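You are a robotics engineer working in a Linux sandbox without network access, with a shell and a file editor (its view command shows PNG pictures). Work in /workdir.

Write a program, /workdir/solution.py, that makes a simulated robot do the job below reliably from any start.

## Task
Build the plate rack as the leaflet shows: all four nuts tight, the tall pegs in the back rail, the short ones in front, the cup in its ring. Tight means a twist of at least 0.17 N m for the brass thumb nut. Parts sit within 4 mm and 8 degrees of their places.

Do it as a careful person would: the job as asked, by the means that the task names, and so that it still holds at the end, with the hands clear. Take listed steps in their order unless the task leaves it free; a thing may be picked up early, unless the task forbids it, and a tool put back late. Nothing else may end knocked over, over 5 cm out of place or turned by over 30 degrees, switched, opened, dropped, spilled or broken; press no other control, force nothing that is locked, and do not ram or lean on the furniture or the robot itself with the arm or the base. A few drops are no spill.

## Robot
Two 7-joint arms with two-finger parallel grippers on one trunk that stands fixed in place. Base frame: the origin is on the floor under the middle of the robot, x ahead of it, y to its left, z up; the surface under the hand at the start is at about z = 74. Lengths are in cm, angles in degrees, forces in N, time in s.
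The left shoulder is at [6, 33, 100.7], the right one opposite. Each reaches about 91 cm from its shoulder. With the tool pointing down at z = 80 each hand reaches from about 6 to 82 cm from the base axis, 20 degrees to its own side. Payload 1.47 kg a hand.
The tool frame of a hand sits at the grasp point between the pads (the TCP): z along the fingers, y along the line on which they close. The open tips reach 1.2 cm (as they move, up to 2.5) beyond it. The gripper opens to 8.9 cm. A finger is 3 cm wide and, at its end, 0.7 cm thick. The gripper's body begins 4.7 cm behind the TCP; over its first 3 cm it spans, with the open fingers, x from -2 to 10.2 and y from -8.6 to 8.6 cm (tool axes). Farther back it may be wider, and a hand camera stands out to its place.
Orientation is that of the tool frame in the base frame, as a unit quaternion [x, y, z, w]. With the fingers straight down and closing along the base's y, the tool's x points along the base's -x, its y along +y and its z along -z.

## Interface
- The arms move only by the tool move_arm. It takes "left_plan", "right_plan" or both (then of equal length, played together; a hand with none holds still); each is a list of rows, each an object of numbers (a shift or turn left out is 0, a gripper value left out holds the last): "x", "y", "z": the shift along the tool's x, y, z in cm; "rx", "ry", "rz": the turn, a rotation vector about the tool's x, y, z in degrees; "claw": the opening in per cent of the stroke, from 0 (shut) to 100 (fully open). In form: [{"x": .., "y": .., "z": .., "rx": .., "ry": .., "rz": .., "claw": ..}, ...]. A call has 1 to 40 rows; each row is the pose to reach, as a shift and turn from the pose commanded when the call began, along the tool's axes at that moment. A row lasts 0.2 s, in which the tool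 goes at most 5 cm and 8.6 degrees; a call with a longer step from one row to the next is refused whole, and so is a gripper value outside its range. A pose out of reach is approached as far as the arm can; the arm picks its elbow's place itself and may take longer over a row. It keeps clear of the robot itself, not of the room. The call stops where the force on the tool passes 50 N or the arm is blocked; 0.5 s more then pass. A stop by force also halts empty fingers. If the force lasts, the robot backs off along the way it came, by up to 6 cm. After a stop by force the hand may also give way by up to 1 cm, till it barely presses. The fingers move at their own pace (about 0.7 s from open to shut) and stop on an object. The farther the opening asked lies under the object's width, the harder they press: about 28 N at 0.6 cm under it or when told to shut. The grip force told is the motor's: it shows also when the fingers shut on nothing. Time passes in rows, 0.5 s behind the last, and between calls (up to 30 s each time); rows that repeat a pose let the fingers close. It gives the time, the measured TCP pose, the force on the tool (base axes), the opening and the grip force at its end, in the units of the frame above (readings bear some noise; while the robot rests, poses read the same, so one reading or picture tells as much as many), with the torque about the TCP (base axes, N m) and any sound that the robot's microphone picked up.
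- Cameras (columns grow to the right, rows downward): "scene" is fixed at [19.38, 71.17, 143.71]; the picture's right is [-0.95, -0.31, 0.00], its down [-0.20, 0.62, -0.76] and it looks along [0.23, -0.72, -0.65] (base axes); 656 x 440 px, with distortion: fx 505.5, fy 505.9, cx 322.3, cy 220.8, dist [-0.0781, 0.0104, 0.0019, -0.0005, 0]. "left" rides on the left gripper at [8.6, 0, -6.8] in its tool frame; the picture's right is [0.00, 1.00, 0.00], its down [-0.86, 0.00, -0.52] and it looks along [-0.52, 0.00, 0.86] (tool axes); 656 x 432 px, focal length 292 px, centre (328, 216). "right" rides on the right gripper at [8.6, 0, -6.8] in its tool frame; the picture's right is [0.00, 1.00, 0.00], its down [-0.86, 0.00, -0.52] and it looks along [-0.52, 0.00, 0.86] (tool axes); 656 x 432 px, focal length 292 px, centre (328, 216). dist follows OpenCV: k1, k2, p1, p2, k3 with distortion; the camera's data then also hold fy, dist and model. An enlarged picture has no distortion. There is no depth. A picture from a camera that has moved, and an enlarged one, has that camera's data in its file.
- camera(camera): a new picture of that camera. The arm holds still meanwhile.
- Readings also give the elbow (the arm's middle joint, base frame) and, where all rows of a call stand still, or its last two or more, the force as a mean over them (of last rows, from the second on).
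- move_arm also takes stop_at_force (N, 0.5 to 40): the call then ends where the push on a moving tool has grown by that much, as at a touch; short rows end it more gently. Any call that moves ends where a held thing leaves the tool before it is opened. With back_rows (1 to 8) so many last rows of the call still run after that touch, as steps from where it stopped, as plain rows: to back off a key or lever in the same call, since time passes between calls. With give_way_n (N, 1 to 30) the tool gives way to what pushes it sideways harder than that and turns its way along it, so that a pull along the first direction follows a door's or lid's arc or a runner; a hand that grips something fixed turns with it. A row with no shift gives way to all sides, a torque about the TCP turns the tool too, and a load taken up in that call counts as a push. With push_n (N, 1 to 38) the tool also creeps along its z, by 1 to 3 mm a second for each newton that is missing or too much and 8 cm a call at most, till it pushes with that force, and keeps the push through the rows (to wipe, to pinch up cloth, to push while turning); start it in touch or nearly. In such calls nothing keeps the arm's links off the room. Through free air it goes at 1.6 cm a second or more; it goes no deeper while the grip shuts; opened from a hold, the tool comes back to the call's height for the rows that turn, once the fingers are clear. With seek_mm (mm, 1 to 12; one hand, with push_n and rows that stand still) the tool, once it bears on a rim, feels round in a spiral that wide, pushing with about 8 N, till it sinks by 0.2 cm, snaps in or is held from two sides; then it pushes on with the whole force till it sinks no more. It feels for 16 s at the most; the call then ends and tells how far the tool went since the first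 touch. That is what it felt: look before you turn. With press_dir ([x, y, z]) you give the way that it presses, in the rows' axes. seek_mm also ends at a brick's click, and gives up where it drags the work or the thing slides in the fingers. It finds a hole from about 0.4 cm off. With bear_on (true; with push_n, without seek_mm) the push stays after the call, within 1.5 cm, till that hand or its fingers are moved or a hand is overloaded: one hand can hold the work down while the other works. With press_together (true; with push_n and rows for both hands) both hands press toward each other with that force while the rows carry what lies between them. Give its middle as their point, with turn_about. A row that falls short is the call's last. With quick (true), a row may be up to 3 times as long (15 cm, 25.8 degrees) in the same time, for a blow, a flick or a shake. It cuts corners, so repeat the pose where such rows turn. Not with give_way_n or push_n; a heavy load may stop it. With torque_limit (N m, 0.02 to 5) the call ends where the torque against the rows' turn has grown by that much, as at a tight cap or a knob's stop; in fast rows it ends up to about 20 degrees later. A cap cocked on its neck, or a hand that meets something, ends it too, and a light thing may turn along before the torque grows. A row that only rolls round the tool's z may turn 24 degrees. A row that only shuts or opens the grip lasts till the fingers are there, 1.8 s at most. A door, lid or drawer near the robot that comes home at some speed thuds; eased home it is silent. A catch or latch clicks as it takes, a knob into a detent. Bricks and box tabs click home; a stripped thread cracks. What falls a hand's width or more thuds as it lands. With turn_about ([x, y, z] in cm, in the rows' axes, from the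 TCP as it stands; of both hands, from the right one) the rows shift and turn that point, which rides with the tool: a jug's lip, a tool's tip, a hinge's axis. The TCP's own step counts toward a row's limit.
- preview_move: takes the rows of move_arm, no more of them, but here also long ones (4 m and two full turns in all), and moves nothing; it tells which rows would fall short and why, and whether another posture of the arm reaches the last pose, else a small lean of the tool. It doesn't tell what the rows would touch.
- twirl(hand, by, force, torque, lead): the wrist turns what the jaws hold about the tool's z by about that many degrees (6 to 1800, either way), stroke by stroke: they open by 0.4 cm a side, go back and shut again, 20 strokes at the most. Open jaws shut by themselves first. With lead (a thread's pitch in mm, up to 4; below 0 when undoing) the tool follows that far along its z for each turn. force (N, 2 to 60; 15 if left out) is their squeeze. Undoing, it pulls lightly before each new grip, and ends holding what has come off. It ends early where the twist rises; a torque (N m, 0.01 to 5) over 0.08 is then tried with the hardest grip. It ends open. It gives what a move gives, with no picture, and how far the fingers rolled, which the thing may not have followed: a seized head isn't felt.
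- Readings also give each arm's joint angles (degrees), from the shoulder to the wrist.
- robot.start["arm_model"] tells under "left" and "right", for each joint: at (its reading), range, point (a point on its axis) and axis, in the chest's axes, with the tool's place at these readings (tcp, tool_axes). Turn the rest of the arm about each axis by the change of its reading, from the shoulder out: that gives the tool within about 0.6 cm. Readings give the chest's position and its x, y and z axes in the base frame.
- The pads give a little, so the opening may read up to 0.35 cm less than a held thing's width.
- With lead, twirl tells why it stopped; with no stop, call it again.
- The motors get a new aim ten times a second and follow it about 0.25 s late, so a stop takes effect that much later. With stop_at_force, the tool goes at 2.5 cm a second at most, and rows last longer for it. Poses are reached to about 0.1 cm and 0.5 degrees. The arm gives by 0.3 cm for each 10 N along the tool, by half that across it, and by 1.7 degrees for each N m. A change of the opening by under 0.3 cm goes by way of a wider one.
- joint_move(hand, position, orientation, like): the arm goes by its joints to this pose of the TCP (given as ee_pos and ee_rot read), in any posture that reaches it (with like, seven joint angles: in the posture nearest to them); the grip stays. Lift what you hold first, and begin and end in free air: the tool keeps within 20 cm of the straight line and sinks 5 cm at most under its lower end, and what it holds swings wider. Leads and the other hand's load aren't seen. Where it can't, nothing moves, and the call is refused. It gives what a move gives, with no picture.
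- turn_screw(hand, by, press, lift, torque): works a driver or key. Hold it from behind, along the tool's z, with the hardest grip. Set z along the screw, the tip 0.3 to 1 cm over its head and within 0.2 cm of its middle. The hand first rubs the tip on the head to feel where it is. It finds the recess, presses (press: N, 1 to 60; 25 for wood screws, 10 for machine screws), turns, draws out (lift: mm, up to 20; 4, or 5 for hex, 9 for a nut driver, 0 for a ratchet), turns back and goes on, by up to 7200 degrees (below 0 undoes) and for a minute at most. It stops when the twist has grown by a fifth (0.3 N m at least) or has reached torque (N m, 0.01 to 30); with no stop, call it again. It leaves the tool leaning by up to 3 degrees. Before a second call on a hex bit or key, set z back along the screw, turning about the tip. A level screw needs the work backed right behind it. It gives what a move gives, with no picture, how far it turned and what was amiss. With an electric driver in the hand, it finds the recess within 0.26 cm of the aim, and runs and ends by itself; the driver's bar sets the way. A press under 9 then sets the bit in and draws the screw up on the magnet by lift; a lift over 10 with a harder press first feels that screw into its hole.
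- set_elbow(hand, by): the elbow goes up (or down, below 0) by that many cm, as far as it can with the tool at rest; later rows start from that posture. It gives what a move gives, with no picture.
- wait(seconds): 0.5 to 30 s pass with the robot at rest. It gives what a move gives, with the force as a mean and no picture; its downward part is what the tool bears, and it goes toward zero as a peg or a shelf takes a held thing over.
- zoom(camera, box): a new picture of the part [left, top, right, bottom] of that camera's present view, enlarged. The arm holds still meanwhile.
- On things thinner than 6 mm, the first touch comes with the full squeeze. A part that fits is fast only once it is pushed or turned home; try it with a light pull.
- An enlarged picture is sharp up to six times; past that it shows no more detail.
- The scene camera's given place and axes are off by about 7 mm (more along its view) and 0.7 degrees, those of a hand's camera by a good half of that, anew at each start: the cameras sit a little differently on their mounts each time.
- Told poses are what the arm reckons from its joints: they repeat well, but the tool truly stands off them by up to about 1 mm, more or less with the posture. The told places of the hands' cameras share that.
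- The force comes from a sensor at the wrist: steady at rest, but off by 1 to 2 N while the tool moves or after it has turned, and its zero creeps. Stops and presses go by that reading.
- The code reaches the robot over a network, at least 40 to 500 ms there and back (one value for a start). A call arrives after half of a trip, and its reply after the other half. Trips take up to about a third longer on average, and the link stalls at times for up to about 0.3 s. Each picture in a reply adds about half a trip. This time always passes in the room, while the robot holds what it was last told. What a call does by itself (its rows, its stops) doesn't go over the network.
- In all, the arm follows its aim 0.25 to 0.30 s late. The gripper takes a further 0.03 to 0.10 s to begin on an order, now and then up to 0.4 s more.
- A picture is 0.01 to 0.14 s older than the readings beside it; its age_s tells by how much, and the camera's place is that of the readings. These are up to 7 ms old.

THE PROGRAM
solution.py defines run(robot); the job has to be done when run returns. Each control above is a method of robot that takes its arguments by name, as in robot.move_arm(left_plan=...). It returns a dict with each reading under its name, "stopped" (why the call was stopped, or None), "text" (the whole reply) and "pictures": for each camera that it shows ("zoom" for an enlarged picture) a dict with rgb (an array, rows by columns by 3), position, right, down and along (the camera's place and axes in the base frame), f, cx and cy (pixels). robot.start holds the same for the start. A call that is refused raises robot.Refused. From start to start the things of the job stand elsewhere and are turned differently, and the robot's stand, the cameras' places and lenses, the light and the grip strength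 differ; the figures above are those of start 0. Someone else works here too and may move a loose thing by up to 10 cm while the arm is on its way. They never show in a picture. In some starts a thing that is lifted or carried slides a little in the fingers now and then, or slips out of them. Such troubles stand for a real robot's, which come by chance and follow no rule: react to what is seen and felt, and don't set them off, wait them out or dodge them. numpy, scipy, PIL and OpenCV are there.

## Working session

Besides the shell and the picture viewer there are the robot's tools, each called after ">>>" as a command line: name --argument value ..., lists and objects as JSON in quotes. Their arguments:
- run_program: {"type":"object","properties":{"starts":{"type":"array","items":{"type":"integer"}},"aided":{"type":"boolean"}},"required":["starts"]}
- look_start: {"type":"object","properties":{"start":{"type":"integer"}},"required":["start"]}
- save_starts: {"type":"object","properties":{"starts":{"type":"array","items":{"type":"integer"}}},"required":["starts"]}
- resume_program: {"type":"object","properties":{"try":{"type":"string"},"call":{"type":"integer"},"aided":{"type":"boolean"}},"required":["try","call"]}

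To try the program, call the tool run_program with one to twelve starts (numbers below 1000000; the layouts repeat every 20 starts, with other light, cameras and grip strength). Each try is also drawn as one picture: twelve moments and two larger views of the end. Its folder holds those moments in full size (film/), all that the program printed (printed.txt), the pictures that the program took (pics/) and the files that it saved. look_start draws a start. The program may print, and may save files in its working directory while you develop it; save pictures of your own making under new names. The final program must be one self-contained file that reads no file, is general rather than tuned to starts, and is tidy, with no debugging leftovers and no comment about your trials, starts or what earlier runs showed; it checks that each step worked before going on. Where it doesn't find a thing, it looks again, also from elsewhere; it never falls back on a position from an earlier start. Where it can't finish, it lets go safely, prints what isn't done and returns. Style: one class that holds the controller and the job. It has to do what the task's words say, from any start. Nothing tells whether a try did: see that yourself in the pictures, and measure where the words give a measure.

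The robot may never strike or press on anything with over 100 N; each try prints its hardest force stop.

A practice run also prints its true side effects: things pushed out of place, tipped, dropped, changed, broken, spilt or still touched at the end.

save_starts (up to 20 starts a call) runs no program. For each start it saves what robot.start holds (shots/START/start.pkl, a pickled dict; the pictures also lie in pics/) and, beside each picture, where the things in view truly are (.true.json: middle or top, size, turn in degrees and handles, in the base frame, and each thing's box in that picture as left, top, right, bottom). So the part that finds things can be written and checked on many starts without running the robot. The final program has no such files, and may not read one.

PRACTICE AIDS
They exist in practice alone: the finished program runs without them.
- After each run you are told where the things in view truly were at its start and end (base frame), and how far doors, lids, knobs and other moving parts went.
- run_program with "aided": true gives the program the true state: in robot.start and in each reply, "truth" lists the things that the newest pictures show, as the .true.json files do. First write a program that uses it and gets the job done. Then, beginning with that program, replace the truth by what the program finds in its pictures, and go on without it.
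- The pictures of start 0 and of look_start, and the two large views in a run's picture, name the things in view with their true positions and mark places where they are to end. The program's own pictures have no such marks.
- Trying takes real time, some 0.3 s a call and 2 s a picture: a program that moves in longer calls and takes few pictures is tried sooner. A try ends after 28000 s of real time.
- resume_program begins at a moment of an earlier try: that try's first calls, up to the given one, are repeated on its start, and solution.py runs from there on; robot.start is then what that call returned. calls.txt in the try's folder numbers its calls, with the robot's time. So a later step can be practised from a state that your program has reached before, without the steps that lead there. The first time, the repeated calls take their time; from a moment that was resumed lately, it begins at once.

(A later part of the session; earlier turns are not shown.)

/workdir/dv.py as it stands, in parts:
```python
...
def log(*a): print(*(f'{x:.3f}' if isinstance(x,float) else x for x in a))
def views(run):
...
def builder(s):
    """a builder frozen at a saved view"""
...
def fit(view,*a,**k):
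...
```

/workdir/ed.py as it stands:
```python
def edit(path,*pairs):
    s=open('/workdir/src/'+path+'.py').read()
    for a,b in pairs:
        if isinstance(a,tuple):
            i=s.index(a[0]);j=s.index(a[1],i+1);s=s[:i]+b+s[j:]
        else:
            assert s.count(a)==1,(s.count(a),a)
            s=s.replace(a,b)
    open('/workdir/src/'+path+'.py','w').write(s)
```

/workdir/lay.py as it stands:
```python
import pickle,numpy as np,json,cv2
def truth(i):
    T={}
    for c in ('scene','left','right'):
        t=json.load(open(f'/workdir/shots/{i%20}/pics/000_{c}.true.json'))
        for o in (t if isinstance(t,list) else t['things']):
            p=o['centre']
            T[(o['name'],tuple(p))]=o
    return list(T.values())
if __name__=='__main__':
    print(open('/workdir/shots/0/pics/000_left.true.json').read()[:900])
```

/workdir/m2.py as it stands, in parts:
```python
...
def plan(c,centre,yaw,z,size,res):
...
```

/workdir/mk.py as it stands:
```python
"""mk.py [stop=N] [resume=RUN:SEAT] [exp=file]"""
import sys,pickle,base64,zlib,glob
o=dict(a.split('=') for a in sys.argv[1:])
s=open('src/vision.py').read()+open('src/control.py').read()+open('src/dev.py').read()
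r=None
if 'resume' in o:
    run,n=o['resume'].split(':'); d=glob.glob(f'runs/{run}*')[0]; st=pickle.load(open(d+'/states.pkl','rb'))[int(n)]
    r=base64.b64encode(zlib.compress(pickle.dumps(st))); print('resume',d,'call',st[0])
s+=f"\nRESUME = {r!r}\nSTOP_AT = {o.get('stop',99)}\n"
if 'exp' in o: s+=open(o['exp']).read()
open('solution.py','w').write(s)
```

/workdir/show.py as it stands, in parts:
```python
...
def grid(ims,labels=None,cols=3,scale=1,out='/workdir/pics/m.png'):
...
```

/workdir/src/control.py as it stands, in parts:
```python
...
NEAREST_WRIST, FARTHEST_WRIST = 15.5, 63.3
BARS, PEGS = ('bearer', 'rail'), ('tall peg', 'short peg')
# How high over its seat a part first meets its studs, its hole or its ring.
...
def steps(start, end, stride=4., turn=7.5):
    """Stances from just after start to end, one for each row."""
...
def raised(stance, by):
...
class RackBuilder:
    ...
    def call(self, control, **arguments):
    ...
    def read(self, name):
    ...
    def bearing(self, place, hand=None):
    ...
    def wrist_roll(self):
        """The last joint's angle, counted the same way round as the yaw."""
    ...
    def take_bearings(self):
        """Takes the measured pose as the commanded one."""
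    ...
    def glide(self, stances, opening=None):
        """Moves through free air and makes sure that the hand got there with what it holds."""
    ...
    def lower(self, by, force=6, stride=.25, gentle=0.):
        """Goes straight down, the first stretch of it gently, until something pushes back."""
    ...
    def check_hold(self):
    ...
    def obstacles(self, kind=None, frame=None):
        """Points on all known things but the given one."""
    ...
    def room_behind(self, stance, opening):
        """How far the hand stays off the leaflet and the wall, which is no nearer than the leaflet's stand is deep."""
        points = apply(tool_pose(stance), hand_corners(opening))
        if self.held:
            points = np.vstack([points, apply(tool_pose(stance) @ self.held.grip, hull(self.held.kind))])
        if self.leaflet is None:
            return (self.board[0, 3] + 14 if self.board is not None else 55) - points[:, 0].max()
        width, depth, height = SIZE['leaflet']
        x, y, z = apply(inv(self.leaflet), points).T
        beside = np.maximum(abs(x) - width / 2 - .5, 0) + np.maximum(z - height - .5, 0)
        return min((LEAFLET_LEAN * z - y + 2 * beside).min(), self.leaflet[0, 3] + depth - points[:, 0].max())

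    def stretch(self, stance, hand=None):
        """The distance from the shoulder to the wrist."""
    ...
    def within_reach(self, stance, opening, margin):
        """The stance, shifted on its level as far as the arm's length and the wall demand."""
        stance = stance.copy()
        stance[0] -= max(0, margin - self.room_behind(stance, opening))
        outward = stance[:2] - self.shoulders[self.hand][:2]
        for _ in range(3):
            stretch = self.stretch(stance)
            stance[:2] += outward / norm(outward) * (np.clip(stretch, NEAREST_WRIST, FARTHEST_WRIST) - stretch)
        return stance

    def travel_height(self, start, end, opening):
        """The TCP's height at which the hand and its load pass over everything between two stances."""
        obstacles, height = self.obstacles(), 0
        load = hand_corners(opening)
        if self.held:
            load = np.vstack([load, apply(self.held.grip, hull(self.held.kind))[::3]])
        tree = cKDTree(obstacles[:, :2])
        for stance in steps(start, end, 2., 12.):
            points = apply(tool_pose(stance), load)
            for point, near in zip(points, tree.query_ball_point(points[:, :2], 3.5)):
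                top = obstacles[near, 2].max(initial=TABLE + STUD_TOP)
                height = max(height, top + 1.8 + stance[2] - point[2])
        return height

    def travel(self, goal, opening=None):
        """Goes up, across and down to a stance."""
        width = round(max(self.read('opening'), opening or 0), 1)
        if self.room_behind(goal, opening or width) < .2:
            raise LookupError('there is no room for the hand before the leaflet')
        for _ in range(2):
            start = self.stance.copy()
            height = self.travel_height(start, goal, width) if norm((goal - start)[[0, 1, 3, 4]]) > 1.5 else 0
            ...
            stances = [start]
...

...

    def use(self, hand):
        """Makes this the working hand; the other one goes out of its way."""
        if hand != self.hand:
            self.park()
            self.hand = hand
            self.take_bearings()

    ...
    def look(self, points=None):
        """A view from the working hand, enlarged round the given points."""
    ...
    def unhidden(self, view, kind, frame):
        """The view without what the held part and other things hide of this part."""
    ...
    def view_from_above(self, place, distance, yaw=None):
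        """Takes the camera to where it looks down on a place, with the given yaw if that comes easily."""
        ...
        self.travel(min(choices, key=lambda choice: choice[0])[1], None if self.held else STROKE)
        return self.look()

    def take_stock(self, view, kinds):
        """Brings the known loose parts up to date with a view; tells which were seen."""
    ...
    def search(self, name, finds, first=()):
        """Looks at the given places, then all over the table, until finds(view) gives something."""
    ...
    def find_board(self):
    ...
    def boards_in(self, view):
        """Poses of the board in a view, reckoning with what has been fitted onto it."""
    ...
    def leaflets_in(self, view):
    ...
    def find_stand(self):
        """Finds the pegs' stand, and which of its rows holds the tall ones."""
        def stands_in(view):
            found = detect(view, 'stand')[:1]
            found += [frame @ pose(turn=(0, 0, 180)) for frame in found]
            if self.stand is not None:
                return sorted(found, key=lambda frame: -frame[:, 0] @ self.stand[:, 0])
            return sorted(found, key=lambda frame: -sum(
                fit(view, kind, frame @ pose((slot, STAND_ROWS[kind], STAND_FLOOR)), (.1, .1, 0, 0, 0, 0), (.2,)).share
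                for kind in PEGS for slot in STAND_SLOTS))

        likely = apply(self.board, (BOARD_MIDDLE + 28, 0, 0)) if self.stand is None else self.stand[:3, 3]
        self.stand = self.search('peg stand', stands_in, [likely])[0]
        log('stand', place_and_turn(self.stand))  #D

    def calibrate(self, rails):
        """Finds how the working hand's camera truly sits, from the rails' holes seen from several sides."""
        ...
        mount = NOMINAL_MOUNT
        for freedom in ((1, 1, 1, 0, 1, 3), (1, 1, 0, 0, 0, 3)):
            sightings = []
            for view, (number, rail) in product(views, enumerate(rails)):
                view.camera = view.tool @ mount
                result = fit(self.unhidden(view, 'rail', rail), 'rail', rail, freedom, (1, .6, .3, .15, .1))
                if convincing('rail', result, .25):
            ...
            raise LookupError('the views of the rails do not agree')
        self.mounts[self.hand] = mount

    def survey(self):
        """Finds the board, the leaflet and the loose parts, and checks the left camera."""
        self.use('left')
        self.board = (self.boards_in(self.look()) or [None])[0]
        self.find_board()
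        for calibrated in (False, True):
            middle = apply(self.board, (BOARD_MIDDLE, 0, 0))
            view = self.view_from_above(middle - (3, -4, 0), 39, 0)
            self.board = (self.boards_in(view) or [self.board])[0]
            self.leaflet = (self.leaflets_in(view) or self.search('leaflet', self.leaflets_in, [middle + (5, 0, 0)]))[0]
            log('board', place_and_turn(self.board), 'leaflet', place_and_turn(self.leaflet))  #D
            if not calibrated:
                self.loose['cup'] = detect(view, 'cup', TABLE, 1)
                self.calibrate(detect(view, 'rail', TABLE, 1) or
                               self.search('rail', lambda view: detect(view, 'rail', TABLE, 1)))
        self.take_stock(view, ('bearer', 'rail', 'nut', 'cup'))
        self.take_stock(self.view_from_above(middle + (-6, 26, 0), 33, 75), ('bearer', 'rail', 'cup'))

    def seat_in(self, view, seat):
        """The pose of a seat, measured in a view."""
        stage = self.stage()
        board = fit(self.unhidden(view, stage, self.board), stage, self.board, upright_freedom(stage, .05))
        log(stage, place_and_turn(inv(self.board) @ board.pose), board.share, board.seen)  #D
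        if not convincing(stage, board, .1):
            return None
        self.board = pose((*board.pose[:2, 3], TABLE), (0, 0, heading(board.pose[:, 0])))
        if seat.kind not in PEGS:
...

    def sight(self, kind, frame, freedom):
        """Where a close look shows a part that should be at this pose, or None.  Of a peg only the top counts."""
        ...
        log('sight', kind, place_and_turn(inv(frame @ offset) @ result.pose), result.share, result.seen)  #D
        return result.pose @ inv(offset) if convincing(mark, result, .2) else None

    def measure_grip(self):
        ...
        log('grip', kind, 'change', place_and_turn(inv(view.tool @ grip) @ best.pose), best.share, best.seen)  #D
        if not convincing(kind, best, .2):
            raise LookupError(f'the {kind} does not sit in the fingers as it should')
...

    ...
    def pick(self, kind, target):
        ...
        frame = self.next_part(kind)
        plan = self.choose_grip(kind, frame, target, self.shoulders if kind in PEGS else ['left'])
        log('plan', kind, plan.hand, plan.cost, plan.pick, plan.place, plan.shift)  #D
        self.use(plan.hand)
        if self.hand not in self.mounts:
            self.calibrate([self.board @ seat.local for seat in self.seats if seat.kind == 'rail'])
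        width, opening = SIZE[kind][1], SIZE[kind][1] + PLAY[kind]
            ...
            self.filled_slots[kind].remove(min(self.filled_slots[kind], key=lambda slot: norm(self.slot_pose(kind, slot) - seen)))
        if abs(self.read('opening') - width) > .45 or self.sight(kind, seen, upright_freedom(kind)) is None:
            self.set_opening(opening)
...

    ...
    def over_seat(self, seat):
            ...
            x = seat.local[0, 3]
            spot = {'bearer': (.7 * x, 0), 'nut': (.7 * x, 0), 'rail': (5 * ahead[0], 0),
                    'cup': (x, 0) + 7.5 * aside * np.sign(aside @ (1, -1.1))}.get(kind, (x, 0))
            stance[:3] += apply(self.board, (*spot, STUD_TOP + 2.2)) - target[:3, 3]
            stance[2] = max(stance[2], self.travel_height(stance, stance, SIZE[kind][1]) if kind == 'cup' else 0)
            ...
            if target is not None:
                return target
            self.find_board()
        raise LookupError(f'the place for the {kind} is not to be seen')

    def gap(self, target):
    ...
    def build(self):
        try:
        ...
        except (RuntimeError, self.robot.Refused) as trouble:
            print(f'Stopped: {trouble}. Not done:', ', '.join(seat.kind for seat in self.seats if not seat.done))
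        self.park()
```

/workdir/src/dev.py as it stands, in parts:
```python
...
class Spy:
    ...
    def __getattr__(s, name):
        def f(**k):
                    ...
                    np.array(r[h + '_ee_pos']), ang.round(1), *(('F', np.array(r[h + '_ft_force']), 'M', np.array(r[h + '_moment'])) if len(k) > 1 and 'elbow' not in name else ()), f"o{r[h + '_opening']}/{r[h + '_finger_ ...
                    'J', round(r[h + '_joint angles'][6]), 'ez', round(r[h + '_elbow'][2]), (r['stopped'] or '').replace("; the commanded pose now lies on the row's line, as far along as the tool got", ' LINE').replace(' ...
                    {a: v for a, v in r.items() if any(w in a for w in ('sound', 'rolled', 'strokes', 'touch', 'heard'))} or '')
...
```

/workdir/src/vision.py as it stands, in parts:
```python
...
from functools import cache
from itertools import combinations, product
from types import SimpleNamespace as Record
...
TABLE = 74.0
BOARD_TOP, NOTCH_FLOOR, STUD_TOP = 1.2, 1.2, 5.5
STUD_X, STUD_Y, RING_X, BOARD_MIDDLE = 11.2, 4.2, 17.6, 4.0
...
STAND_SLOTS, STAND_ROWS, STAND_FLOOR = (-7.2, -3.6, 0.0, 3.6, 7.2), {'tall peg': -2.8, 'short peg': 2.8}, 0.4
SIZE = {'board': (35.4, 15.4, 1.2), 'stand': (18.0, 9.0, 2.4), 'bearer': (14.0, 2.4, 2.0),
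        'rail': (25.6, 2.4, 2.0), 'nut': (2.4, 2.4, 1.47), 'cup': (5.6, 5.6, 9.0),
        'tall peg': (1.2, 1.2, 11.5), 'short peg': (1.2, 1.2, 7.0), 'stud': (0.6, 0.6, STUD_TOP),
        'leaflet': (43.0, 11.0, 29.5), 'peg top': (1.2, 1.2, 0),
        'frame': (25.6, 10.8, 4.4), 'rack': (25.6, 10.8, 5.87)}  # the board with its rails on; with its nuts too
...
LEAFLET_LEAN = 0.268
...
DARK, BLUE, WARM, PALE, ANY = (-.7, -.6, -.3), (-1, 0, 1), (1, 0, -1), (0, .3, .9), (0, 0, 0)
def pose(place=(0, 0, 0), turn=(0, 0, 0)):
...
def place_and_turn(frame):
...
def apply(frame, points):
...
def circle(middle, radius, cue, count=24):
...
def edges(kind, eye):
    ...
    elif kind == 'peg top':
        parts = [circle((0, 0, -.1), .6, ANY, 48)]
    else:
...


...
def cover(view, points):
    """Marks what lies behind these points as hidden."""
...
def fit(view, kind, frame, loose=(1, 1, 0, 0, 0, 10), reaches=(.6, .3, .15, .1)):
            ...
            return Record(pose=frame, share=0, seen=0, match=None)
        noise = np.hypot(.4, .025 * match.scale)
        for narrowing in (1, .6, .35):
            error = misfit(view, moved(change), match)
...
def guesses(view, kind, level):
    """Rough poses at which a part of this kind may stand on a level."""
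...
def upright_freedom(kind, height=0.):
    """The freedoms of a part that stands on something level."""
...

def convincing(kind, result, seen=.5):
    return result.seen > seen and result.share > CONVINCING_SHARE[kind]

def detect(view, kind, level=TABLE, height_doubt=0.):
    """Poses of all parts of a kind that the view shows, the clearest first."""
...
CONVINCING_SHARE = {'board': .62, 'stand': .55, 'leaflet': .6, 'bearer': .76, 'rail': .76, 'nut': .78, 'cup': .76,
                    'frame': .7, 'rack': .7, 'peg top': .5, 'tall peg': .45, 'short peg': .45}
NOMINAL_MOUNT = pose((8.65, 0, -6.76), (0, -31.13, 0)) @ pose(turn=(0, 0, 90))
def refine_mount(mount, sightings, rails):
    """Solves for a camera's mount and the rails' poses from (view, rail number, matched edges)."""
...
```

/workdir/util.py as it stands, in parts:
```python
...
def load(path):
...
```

```bash
cd /workdir && python3 - <<'E'
import pickle,numpy as np,glob
np.set_printoptions(precision=0,suppress=True,linewidth=200)
s=pickle.load(open('shots/0/start.pkl','rb'))
for h in ('left','right'):
    m=s['arm_model'][h]
    for k in m: print(h,k,m[k]) if h=='left' or k in('range','axis') else 0
for r in ('012_start49','011_start24','012_start50'):
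    S=pickle.load(open(f'runs/{r}/states.pkl','rb'))
    for n,(c,st,rd) in S.items():
        if n<8: print(r,n,np.array(rd['left_ee_pos']),np.array(rd['left_joint angles']),np.array(rd['left_elbow']))
E
```

```text
left at [39.98, -10.0, -12.69, 121.5, -2.36, 68.27, -151.62]
left range [[-175.0, 175.0], [-116.0, 118.0], [-175.0, 175.0], [-3.0, 181.0], [-175.0, 175.0], [-95.0, 178.0], [-175.0, 175.0]]
left point [[6.0, 33.0, 0.0], [6.0, 33.0, 0.0], [2.1, 36.27, 28.86], [6.71, 33.91, 29.74], [37.38, 17.72, 24.26], [37.38, 17.72, 24.26], [44.07, 14.11, 14.56]]
left axis [[0.0, 0.0, -1.0], [0.6425, 0.7663, 0.0], [0.133, -0.1115, -0.9848], [0.461, 0.8866, -0.0381], [-0.8176, 0.4411, 0.3701], [0.4748, 0.8801, 0.0001], [-0.0002, 0.0001, 1.0]]
left slides [False, False, False, False, False, False, False]
left tcp [44.08, 14.11, -0.42]
left tool_axes [[-1.0, -0.0006, -0.0002], [-0.0006, 1.0, -0.0001], [0.0002, -0.0001, -1.0]]
right range [[-175.0, 175.0], [-116.0, 118.0], [-175.0, 175.0], [-3.0, 181.0], [-175.0, 175.0], [-95.0, 178.0], [-175.0, 175.0]]
right axis [[0.0, 0.0, 1.0], [-0.9998, 0.0199, 0.0], [-0.0113, -0.5679, 0.8231], [-0.435, 0.7439, 0.5073], [0.7917, 0.5844, -0.178], [-0.5937, 0.8047, 0.0008], [-0.0006, 0.0005, -1.0]]
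012_start49 0 [48. 38. 99.] [ 36. -16. -34. 129. -26.  63.  87.] [  4.  38. 130.]
012_start49 1 [55.  9. 82.] [ 69.  34. -49. 108.  32.  52.   3.] [ 17.  16. 123.]
012_start49 2 [55. 31. 82.] [ 123.  -31. -118.  121.  -37.   50.   29.] [ 19.  45. 124.]
012_start49 3 [59. 20. 84.] [ 146.  -36. -125.  107.  -36.   56.  -54.] [ 25.  41. 122.]
012_start49 4 [51. 20. 84.] [ 126.  -25. -110.  129.  -25.   44.  -59.] [ 18.  42. 127.]
012_start49 5 [51. 32. 86.] [ 115.  -13. -112.  130.  -16.   46.   16.] [ 14.  38. 129.]
011_start24 0 [43. 32. 99.] [ 12. -19.  -1. 133. -16.  68. 101.] [  2.  34. 130.]
011_start24 1 [49.  2. 82.] [ 40.  23.  -5. 112.   3.  45.  31.] [ 19.  23. 126.]
011_start24 2 [51. 24. 83.] [ 27.   7. -16. 138.   1.  28.   8.] [ 14.  30. 129.]
011_start24 3 [54. 13. 84.] [ 31.  19.  -9. 115.   6.  46. -76.] [ 19.  26. 127.]
011_start24 4 [46. 13. 84.] [ 33.   6.  -7. 133.   4.  40. -70.] [ 13.  29. 129.]
011_start24 5 [47. 24. 86.] [  -2.   -1.   14.  138.    0.   43. -152.] [ 11.  32. 130.]
011_start24 6 [45.  2. 86.] [ -10.   21.   51.  119.  -21.   50. -147.] [ 20.  31. 127.]
011_start24 7 [54. 24. 85.] [ -18.   14.   29.  122.   -9.   47. -142.] [ 18.  34. 128.]
012_start50 0 [50. 24. 99.] [ 49.  -5. -29. 120. -19.  67. 101.] [  9.  33. 130.]
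012_start50 1 [57. -5. 83.] [ 59.  40. -26.  91.  15.  47.  28.] [ 20.  15. 120.]
012_start50 2 [58. 17. 83.] [ 45.  22. -28. 119.  15.  35.   6.] [ 18.  24. 126.]
012_start50 3 [62.  6. 84.] [ 35.  37. -11.  88.   8.  56. -70.] [ 24.  22. 121.]
012_start50 4 [53.  6. 84.] [ 34.  23.  -5. 110.   3.  48. -63.] [ 20.  24. 126.]
012_start50 5 [53. 17. 86.] [ 29.  13. -11. 120.   4.  47. -16.] [ 17.  28. 128.]
012_start50 6 [53. -5. 86.] [ 34.  32.   6.  91.  -4.  56. -14.] [ 22.  21. 123.]
012_start50 7 [62. 17. 86.] [  6.  28.  12.  99.  -7.  54. -38.] [ 24.  30. 124.]
```

View /workdir/runs/012_start49/film/11_368s.png

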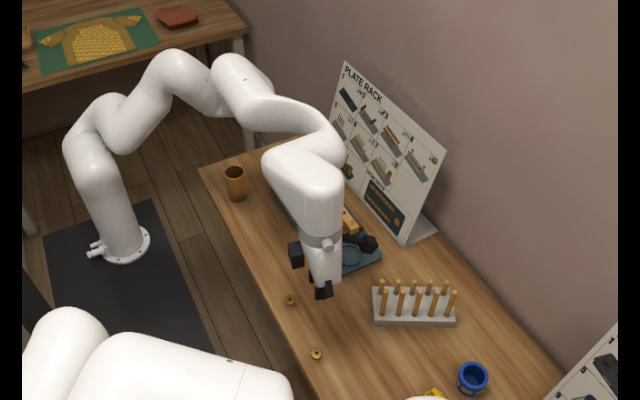

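```bash
cd /workdir && python3 - <<'E'
from lay import truth
import numpy as np
for i in range(20):
    T=truth(i); b=[o for o in T if 'board' in o['name']][0]['centre']
    oth=[o for o in T if not any(k in o['name'] for k in('drip board','bearer','rail','peg','nut','cutlery'))]
    pegs=np.array([o['centre'] for o in T if o['name'].endswith('peg')]); nuts=[np.round(np.subtract(o['centre'],b)[:2]).astype(int).tolist() for o in T if 'nut' in o['name']]
    print(i,b[:2],'stand',np.round(pegs.mean(0)-b)[:2],'nuts',nuts,[(o['name'][:8],np.round(np.subtract(o['centre'],b)[:2]).astype(int).tolist(),round(o['centre'][2]+o['size'][2]/2)) for o in oth if o['centre'][1]-b[1]>-62])
E
```

```text
0 [52.7, 5.8] stand [  0. -34.] nuts [] []
1 [47.3, 24.9] stand [  5. -32.] nuts [] []
2 [60.6, 23.2] stand [  7. -29.] nuts [] []
3 [44.8, 16.4] stand [  3. -27.] nuts [] []
4 [50.0, 8.9] stand [  0. -30.] nuts [] []
5 [46.4, 15.5] stand [ -2. -28.] nuts [] []
6 [51.4, 6.6] stand [ -2. -29.] nuts [] []
7 [47.9, 7.4] stand [ -5. -27.] nuts [] []
8 [57.4, 20.5] stand [ -4. -33.] nuts [] []
9 [54.9, 16.3] stand [  5. -33.] nuts [] []
10 [57.3, 2.0] stand [  2. -30.] nuts [] []
11 [55.4, 11.5] stand [ -2. -29.] nuts [] []
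12 [60.1, 10.0] stand [  1. -31.] nuts [] []
13 [55.5, 13.2] stand [  4. -29.] nuts [] []
14 [46.3, 24.9] stand [  3. -31.] nuts [] []
15 [57.8, 17.1] stand [  9. -28.] nuts [] []
16 [61.7, 16.9] stand [ -2. -25.] nuts [] []
17 [47.4, 21.8] stand [ -2. -33.] nuts [] []
18 [61.9, 18.6] stand [ -4. -31.] nuts [] []
19 [46.5, 5.8] stand [ -6. -26.] nuts [] []
```

```bash
cd /workdir && python3 - <<'E'
from show import grid
from PIL import Image
import numpy as np
ims=[np.array(Image.open(f'shots/{i}/pics/000_right.png').convert('RGB')) for i in (0,7,8,10,12,19)]
grid(ims,[0,7,8,10,12,19],3,.8)
E
```

```text
(no output)
```

View /workdir/pics/m.png

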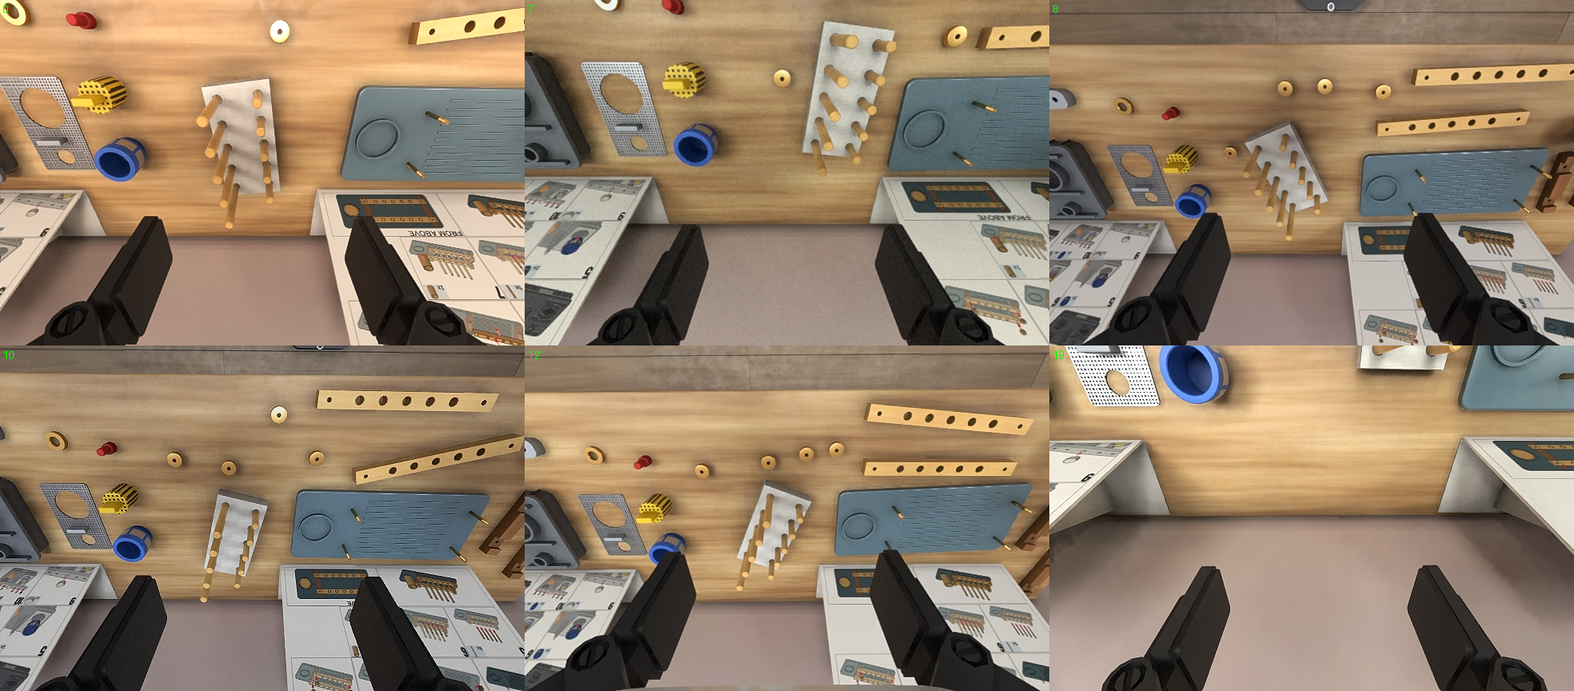

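```bash
cd /workdir && cat > p3.py <<'E'
from ed import edit
edit('vision',
("        noise = np.hypot(.4, .025 * match.scale)\n","        noise = np.hypot(.4, (.04 if kind == 'peg top' else .025) * match.scale)\n"),
("parts = [circle((0, 0, -.1), .6, ANY, 48)]","parts = [circle((0, 0, -.06), .56, ANY, 48)]"),
("""def convincing(kind, result, seen=.5):
    return result.seen > seen and result.share > CONVINCING_SHARE[kind]""",
'''def convincing(kind, result, seen=.5, expected=False):
    """Whether enough edges were in view and were met; less will do for a part that is expected there."""
    return result.seen > seen and result.share > CONVINCING_SHARE[kind] - .12 * expected'''),
("'peg top': .5, 'tall peg': .45, 'short peg': .45","'peg top': .62, 'tall peg': .8, 'short peg': .8"),
)
edit('control',
("beside = np.maximum(abs(x) - width / 2 - .5, 0) + np.maximum(z - height - .5, 0)",
 "beside = np.maximum(np.minimum(abs(x) - width / 2 - .5, KIT_HALF_WIDTH - abs(x)), 0) + np.maximum(z - height - .5, 0)"),
("BARS, PEGS =","KIT_HALF_WIDTH, FRONT_LANE = 47, -15\nBARS, PEGS ="),
("top = obstacles[near, 2].max(initial=TABLE + STUD_TOP)","top = obstacles[near, 2].max(initial=TABLE + (1.5 if self.held else 6))"),
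(("    def travel(self, goal","    def use(self"),
'''    def route(self, goal, opening):
        """The corners of a way up, across and down; a load goes round in front of the board if that keeps it lower."""
        start = self.stance.copy()
        if norm((goal - start)[[0, 1, 3, 4]]) < 1.5:
            return [start, goal]
        ways = [[start, goal]]
        if self.held:
            lane = [np.r_[end[:3] + self.board[:3, 1] * min(0, FRONT_LANE - apply(inv(self.board), end[:3])[1]), end[3:]]
                    for end in (start, goal)]
            ways.append([start, *lane, goal])
        heights = [max(self.travel_height(a, b, opening) for a, b in pairwise(way)) for way in ways]
        height, way = min(zip(heights, ways), key=lambda choice: choice[0] + 1.5 * len(choice[1]))
        return [start] + [raised(corner, max(0, height - corner[2])) for corner in way] + [goal]

    def travel(self, goal, opening=None):
        """Goes to a stance, clear of all that is known."""
        width = round(max(self.read('opening'), opening or 0), 1)
        if self.room_behind(goal, opening or width) < min(.2, self.room_behind(self.stance, width) - .1):
            raise LookupError('there is no room for the hand before the leaflet')
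        for _ in range(2):
            ends = [(end[:3], self.room_behind(end, width)) for end in (self.stance, goal)]
            stances = [self.stance]
            for a, b in pairwise(self.route(goal, width)):
                for stance in steps(a, b, 3.5 if norm((b - a)[:2]) > 1 else 2.5):
                    margin = min([2.5] + [room + .3 * max(0, norm(stance[:3] - end) - 4) for end, room in ends])
                    stances += steps(stances[-1], self.within_reach(stance, width, margin), 4.6, 8.)
            arrived = self.glide(stances[1:], opening)
            if not arrived or abs(self.wrist_roll() - self.stance[3] + self.bearing(self.stance)) > 25:
                if self.stretch(self.stance) > 30:
                    self.call('set_elbow', hand=self.hand, by=25)
                    self.check_hold()
            if arrived:
                return
            self.take_bearings()
        raise LookupError('the arm did not get to where it was sent')

    def rise(self):
        self.travel(self.within_reach(raised(self.stance, max(0, 102 - self.stance[2])), 3, 0))

    def park(self):
        side = np.sign(self.shoulders[self.hand][1])
        self.rise()
        self.travel(np.array([32, 60 * side, 106, 46 * side, 0]))

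    def untwist(self):
        """Brings an upper arm that has wound itself up back to its plain posture."""
        if abs(self.read('joint angles')[2]) > 60:
            self.rise()
            self.travel(np.r_[self.shoulders[self.hand][:2] + (34, 0), 106, 0, 0])
            self.call('joint_move', hand=self.hand, position=self.read('ee_pos'), orientation=self.read('ee_rot'),
                      like=[0, -25, 0, 125, 0, 80, 0])
            self.take_bearings()

'''),
("""        return self.look()

    def take_stock""","""        view = self.look()
        if self.leaflet is not None:
            width, _, height = SIZE['leaflet']
            cover(view, apply(self.leaflet, [(x * width, LEAFLET_LEAN * z, z) for x in (-.5, .5) for z in (1.5, height)]))
        return view

    def take_stock"""),
(("        def stands_in(view):","        likely = apply"),
"""        def stands_in(view):
            found = []
            for guess in guesses(view, 'stand', TABLE):
                stand = fit(view, 'stand', guess, upright_freedom('stand'))
                tops = [pose((slot, STAND_ROWS[kind], STAND_FLOOR + SIZE[kind][2]))
                        for kind in PEGS for slot in self.filled_slots[kind]]
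                if convincing('stand', stand, .4, True):
                    pegs = [fit(view, 'peg top', stand.pose @ top, (.3, .3, 0, 0, 0, 0), (.4, .15)).share for top in tops]
                    log('stand?', place_and_turn(stand.pose), stand.share, np.array(pegs))  #D
                    found.append((np.mean(pegs + [stand.share]), stand.pose))
            return [frame for share, frame in sorted(found, key=lambda one: -one[0]) if share > .55]

"""),
("""        for freedom in ((1, 1, 1, 0, 1, 3), (1, 1, 0, 0, 0, 3)):
""","""        for freedom in ((1, 1, 1, 0, 1, 3), (1, 1, 1, 0, 1, 3), (1, 1, 0, 0, 0, 3)):
"""),
(("                result = fit(self.unhidden(view, 'rail', rail), 'rail', rail, freedom","        self.mounts[self.hand] = mount"),
"""                free = self.unhidden(view, 'rail', rail)
                result = max((fit(free, 'rail', rail @ pose((0, y, 0)), freedom, (1, .6, .3, .15, .1)) for y in (0, -1, 1)),
                             key=lambda result: result.share)
                if convincing('rail', result, .25):
                    sightings.append((view, number, result.match))
            if sightings:
                mount, rails, scatter = refine_mount(mount, sightings, rails)
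        if len({id(view) for view, _, _ in sightings}) < len(views) or scatter > .08:
            raise LookupError('the rails were not seen well enough to check the camera by')
        log('mount', self.hand, place_and_turn(inv(NOMINAL_MOUNT) @ mount), scatter, len(sightings))  #D
"""),
(("        self.use('left')\n        self.board = (","    def seat_in"),
"""        self.use('left')
        self.untwist()
        self.board = (self.boards_in(self.look()) or [None])[0]
        self.find_board()
        for calibrated in (False, True):
            middle = apply(self.board, (BOARD_MIDDLE, 0, 0))
            self.view_from_above(middle - (3, -4, 0), 39, 0)
            self.leaflet, view = None, self.look()
            self.board = (self.boards_in(view) or [self.board])[0]
            self.leaflet = (self.leaflets_in(view) or self.search('leaflet', self.leaflets_in, [middle + (5, 0, 0)]))[0]
            log('board', place_and_turn(self.board), 'leaflet', place_and_turn(self.leaflet))  #D
            if not calibrated:
                self.loose['cup'] = detect(view, 'cup', TABLE, 1)
                self.calibrate(detect(view, 'rail', TABLE, 1) or
                               self.search('rail', lambda view: detect(view, 'rail', TABLE, 1)))
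        kinds = ('bearer', 'rail', 'nut', 'cup')
        self.take_stock(view, kinds)
        self.find_stand()
        self.take_stock(self.view_from_above(middle + (-12, -27, 0), 33), kinds)
        self.take_stock(self.view_from_above(middle + (-6, 26, 0), 33, 75), kinds)
        if not self.loose['cup']:
            self.search('cup', lambda view: self.take_stock(view, ['cup']), [middle + (-16, 26, 0)])

"""),
("if convincing(mark, result, .2) else None","if convincing(mark, result, .2, True) else None"),
("if not convincing(kind, best, .2):","if not convincing(kind, best, .2, True):"),
("self.shoulders if kind in PEGS else ['left']","['left'] if kind in BARS else self.shoulders"),
("""        self.use(plan.hand)
""","""        self.use(plan.hand)
        self.untwist()
"""),
(" or self.sight(kind, seen, upright_freedom(kind)) is None:",":"),
("""        for _ in range(3):
            target = self.board @ seat.local
""","""        for height in (0, 7, 0):
            target = self.board @ seat.local
"""),
("'nut': (.7 * x, 0), 'rail'","'nut': (np.clip(x - 6 * ahead[0], -9, 9), -3 * ahead[1]), 'rail'"),
("(*spot, STUD_TOP + 2.2)","(*spot, STUD_TOP + 2.2 + height)"),
("""                return target
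            self.find_board()
""","""                return target
            if height:
                self.find_board()
"""),
("""        self.park()
""" if False else """', '.join(seat.kind for seat in self.seats if not seat.done))
        self.park()""","""', '.join(seat.kind for seat in self.seats if not seat.done))
        self.rise()"""),
)
edit('vision',("combinations, product","combinations, pairwise, product"))
edit('dev',("'J', round(r[h + '_joint angles'][6]),","'J', *[round(r[h + '_joint angles'][j]) for j in (0, 2, 5, 6)],"))
E
python3 p3.py && python3 mk.py && python3 --version && python3 - <<'E'
from dv import *
for run,i in (('011_start21',57),('012_start43',None),('011_start26',None),('011_start35',None)):
    V=views(run)
    if i is None: i=[k for k,s in enumerate(V) if pickle.loads(s['state'])['stand'] is None][-1]
    b,v=builder(V[i]); b.search=lambda n,f,p: f(v); b.find_stand()
E
```

```text
Python 3.13.15
stand? [ 51.94  -7.09  74.     0.     0.   166.66] 0.778 [0.17 0.35 0.21 0.08 0.04 0.31 0.25 0.25 0.31 0.29]
stand? [ 51.94  -7.09  74.     0.     0.   -13.34] 0.778 [0.96 0.88 0.92 0.96 0.96 0.96 1.   0.9  0.88 1.  ]
stand? [48.65 11.03 74.    0.    0.   -1.62] 0.663 [0.   0.33 0.19 0.23 0.12 0.   0.33 0.33 0.31 0.1 ]
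stand? [ 48.65  11.03  74.     0.     0.   178.38] 0.663 [0.27 0.31 0.19 0.   0.   0.15 0.17 0.12 0.17 0.1 ]
stand? [ 45.05  11.13  74.     0.     0.   178.36] 0.703 [0.35 0.19 0.   0.   0.   0.17 0.12 0.17 0.1  0.12]
stand? [45.05 11.13 74.    0.    0.   -1.64] 0.703 [0.06 0.   0.29 0.19 0.23 0.   0.   0.33 0.29 0.33]
stand [ 51.94  -7.09  74.     0.     0.   -13.34]
stand? [ 47.39 -10.36  74.     0.     0.   161.05] 0.889 [0.21 0.19 0.27 0.29 0.21 0.25 0.35 0.67 0.33 0.25]
stand? [ 47.39 -10.36  74.     0.     0.   -18.95] 0.889 [0.92 0.79 0.98 0.98 0.92 0.65 0.81 0.94 0.9  0.92]
stand? [47.35 19.98 74.    0.    0.   91.26] 0.461 [0.   0.   0.   0.   0.   0.19 0.21 0.31 0.44 0.  ]
stand? [ 47.35  19.98  74.     0.     0.   -88.74] 0.461 [0.   0.   0.   0.5  0.29 0.   0.   0.   0.12 0.12]
stand? [ 41.73  -8.42  74.     0.     0.   161.14] 0.500 [0.21 0.38 0.27 0.21 0.   0.12 0.23 0.65 0.62 0.15]
stand? [ 41.73  -8.42  74.     0.     0.   -18.86] 0.500 [0.17 0.15 0.25 0.56 0.08 0.12 0.15 0.33 0.31 0.29]
stand [ 47.39 -10.36  74.     0.     0.   -18.95]
stand? [ 49.8  -22.31  74.     0.     0.    15.79] 0.824 [1.   0.98 0.94 0.96 0.96 0.9  0.96 0.96 0.96 0.92]
stand? [  49.8   -22.31   74.     -0.     -0.   -164.21] 0.824 [0.17 0.   0.08 0.17 0.04 0.21 0.25 0.25 0.35 0.42]
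stand? [ 47.41 -22.99  74.     0.     0.    15.76] 0.491 [0.06 0.15 0.17 0.19 0.15 0.08 0.35 0.25 0.27 0.21]
stand? [  47.41  -22.99   74.     -0.     -0.   -164.24] 0.491 [0.06 0.08 0.17 0.08 0.02 0.17 0.27 0.35 0.25 0.4 ]
stand [ 49.8  -22.31  74.     0.     0.    15.79]
stand? [ 66.58 -11.43  74.     0.     0.   169.69] 0.796 [0.   0.12 0.27 0.19 0.19 0.33 0.27 0.29 0.4  0.25]
stand? [ 66.58 -11.43  74.     0.     0.   -10.31] 0.796 [0.85 0.96 0.94 0.94 0.96 0.96 0.94 0.96 0.88 0.98]
stand? [55.95  3.71 74.    0.    0.   -0.07] 0.787 [0.12 0.17 0.17 0.25 0.17 0.   0.05 0.35 0.27 0.44]
stand? [ 55.95   3.71  74.     0.     0.   179.93] 0.787 [0.17 0.4  0.27 0.45 0.   0.15 0.33 0.15 0.15 0.  ]
stand? [ 69.04 -11.87  74.     0.     0.   169.66] 0.509 [0.   0.15 0.44 0.1  0.4  0.27 0.17 0.08 0.08 0.29]
stand? [ 69.04 -11.87  74.     0.     0.   -10.34] 0.509 [0.1  0.27 0.19 0.31 0.   0.65 0.33 0.29 0.25 0.23]
stand [ 66.58 -11.43  74.     0.     0.   -10.31]
```

```bash
cd /workdir && python3 - <<'E'
from ed import edit
edit('control',("np.mean(pegs + [stand.share])","np.mean(pegs)"),("                    log('stand?', place_and_turn(stand.pose), stand.share, np.array(pegs))  #D\n",""))
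E
python3 mk.py
```

```text
(no output)
```

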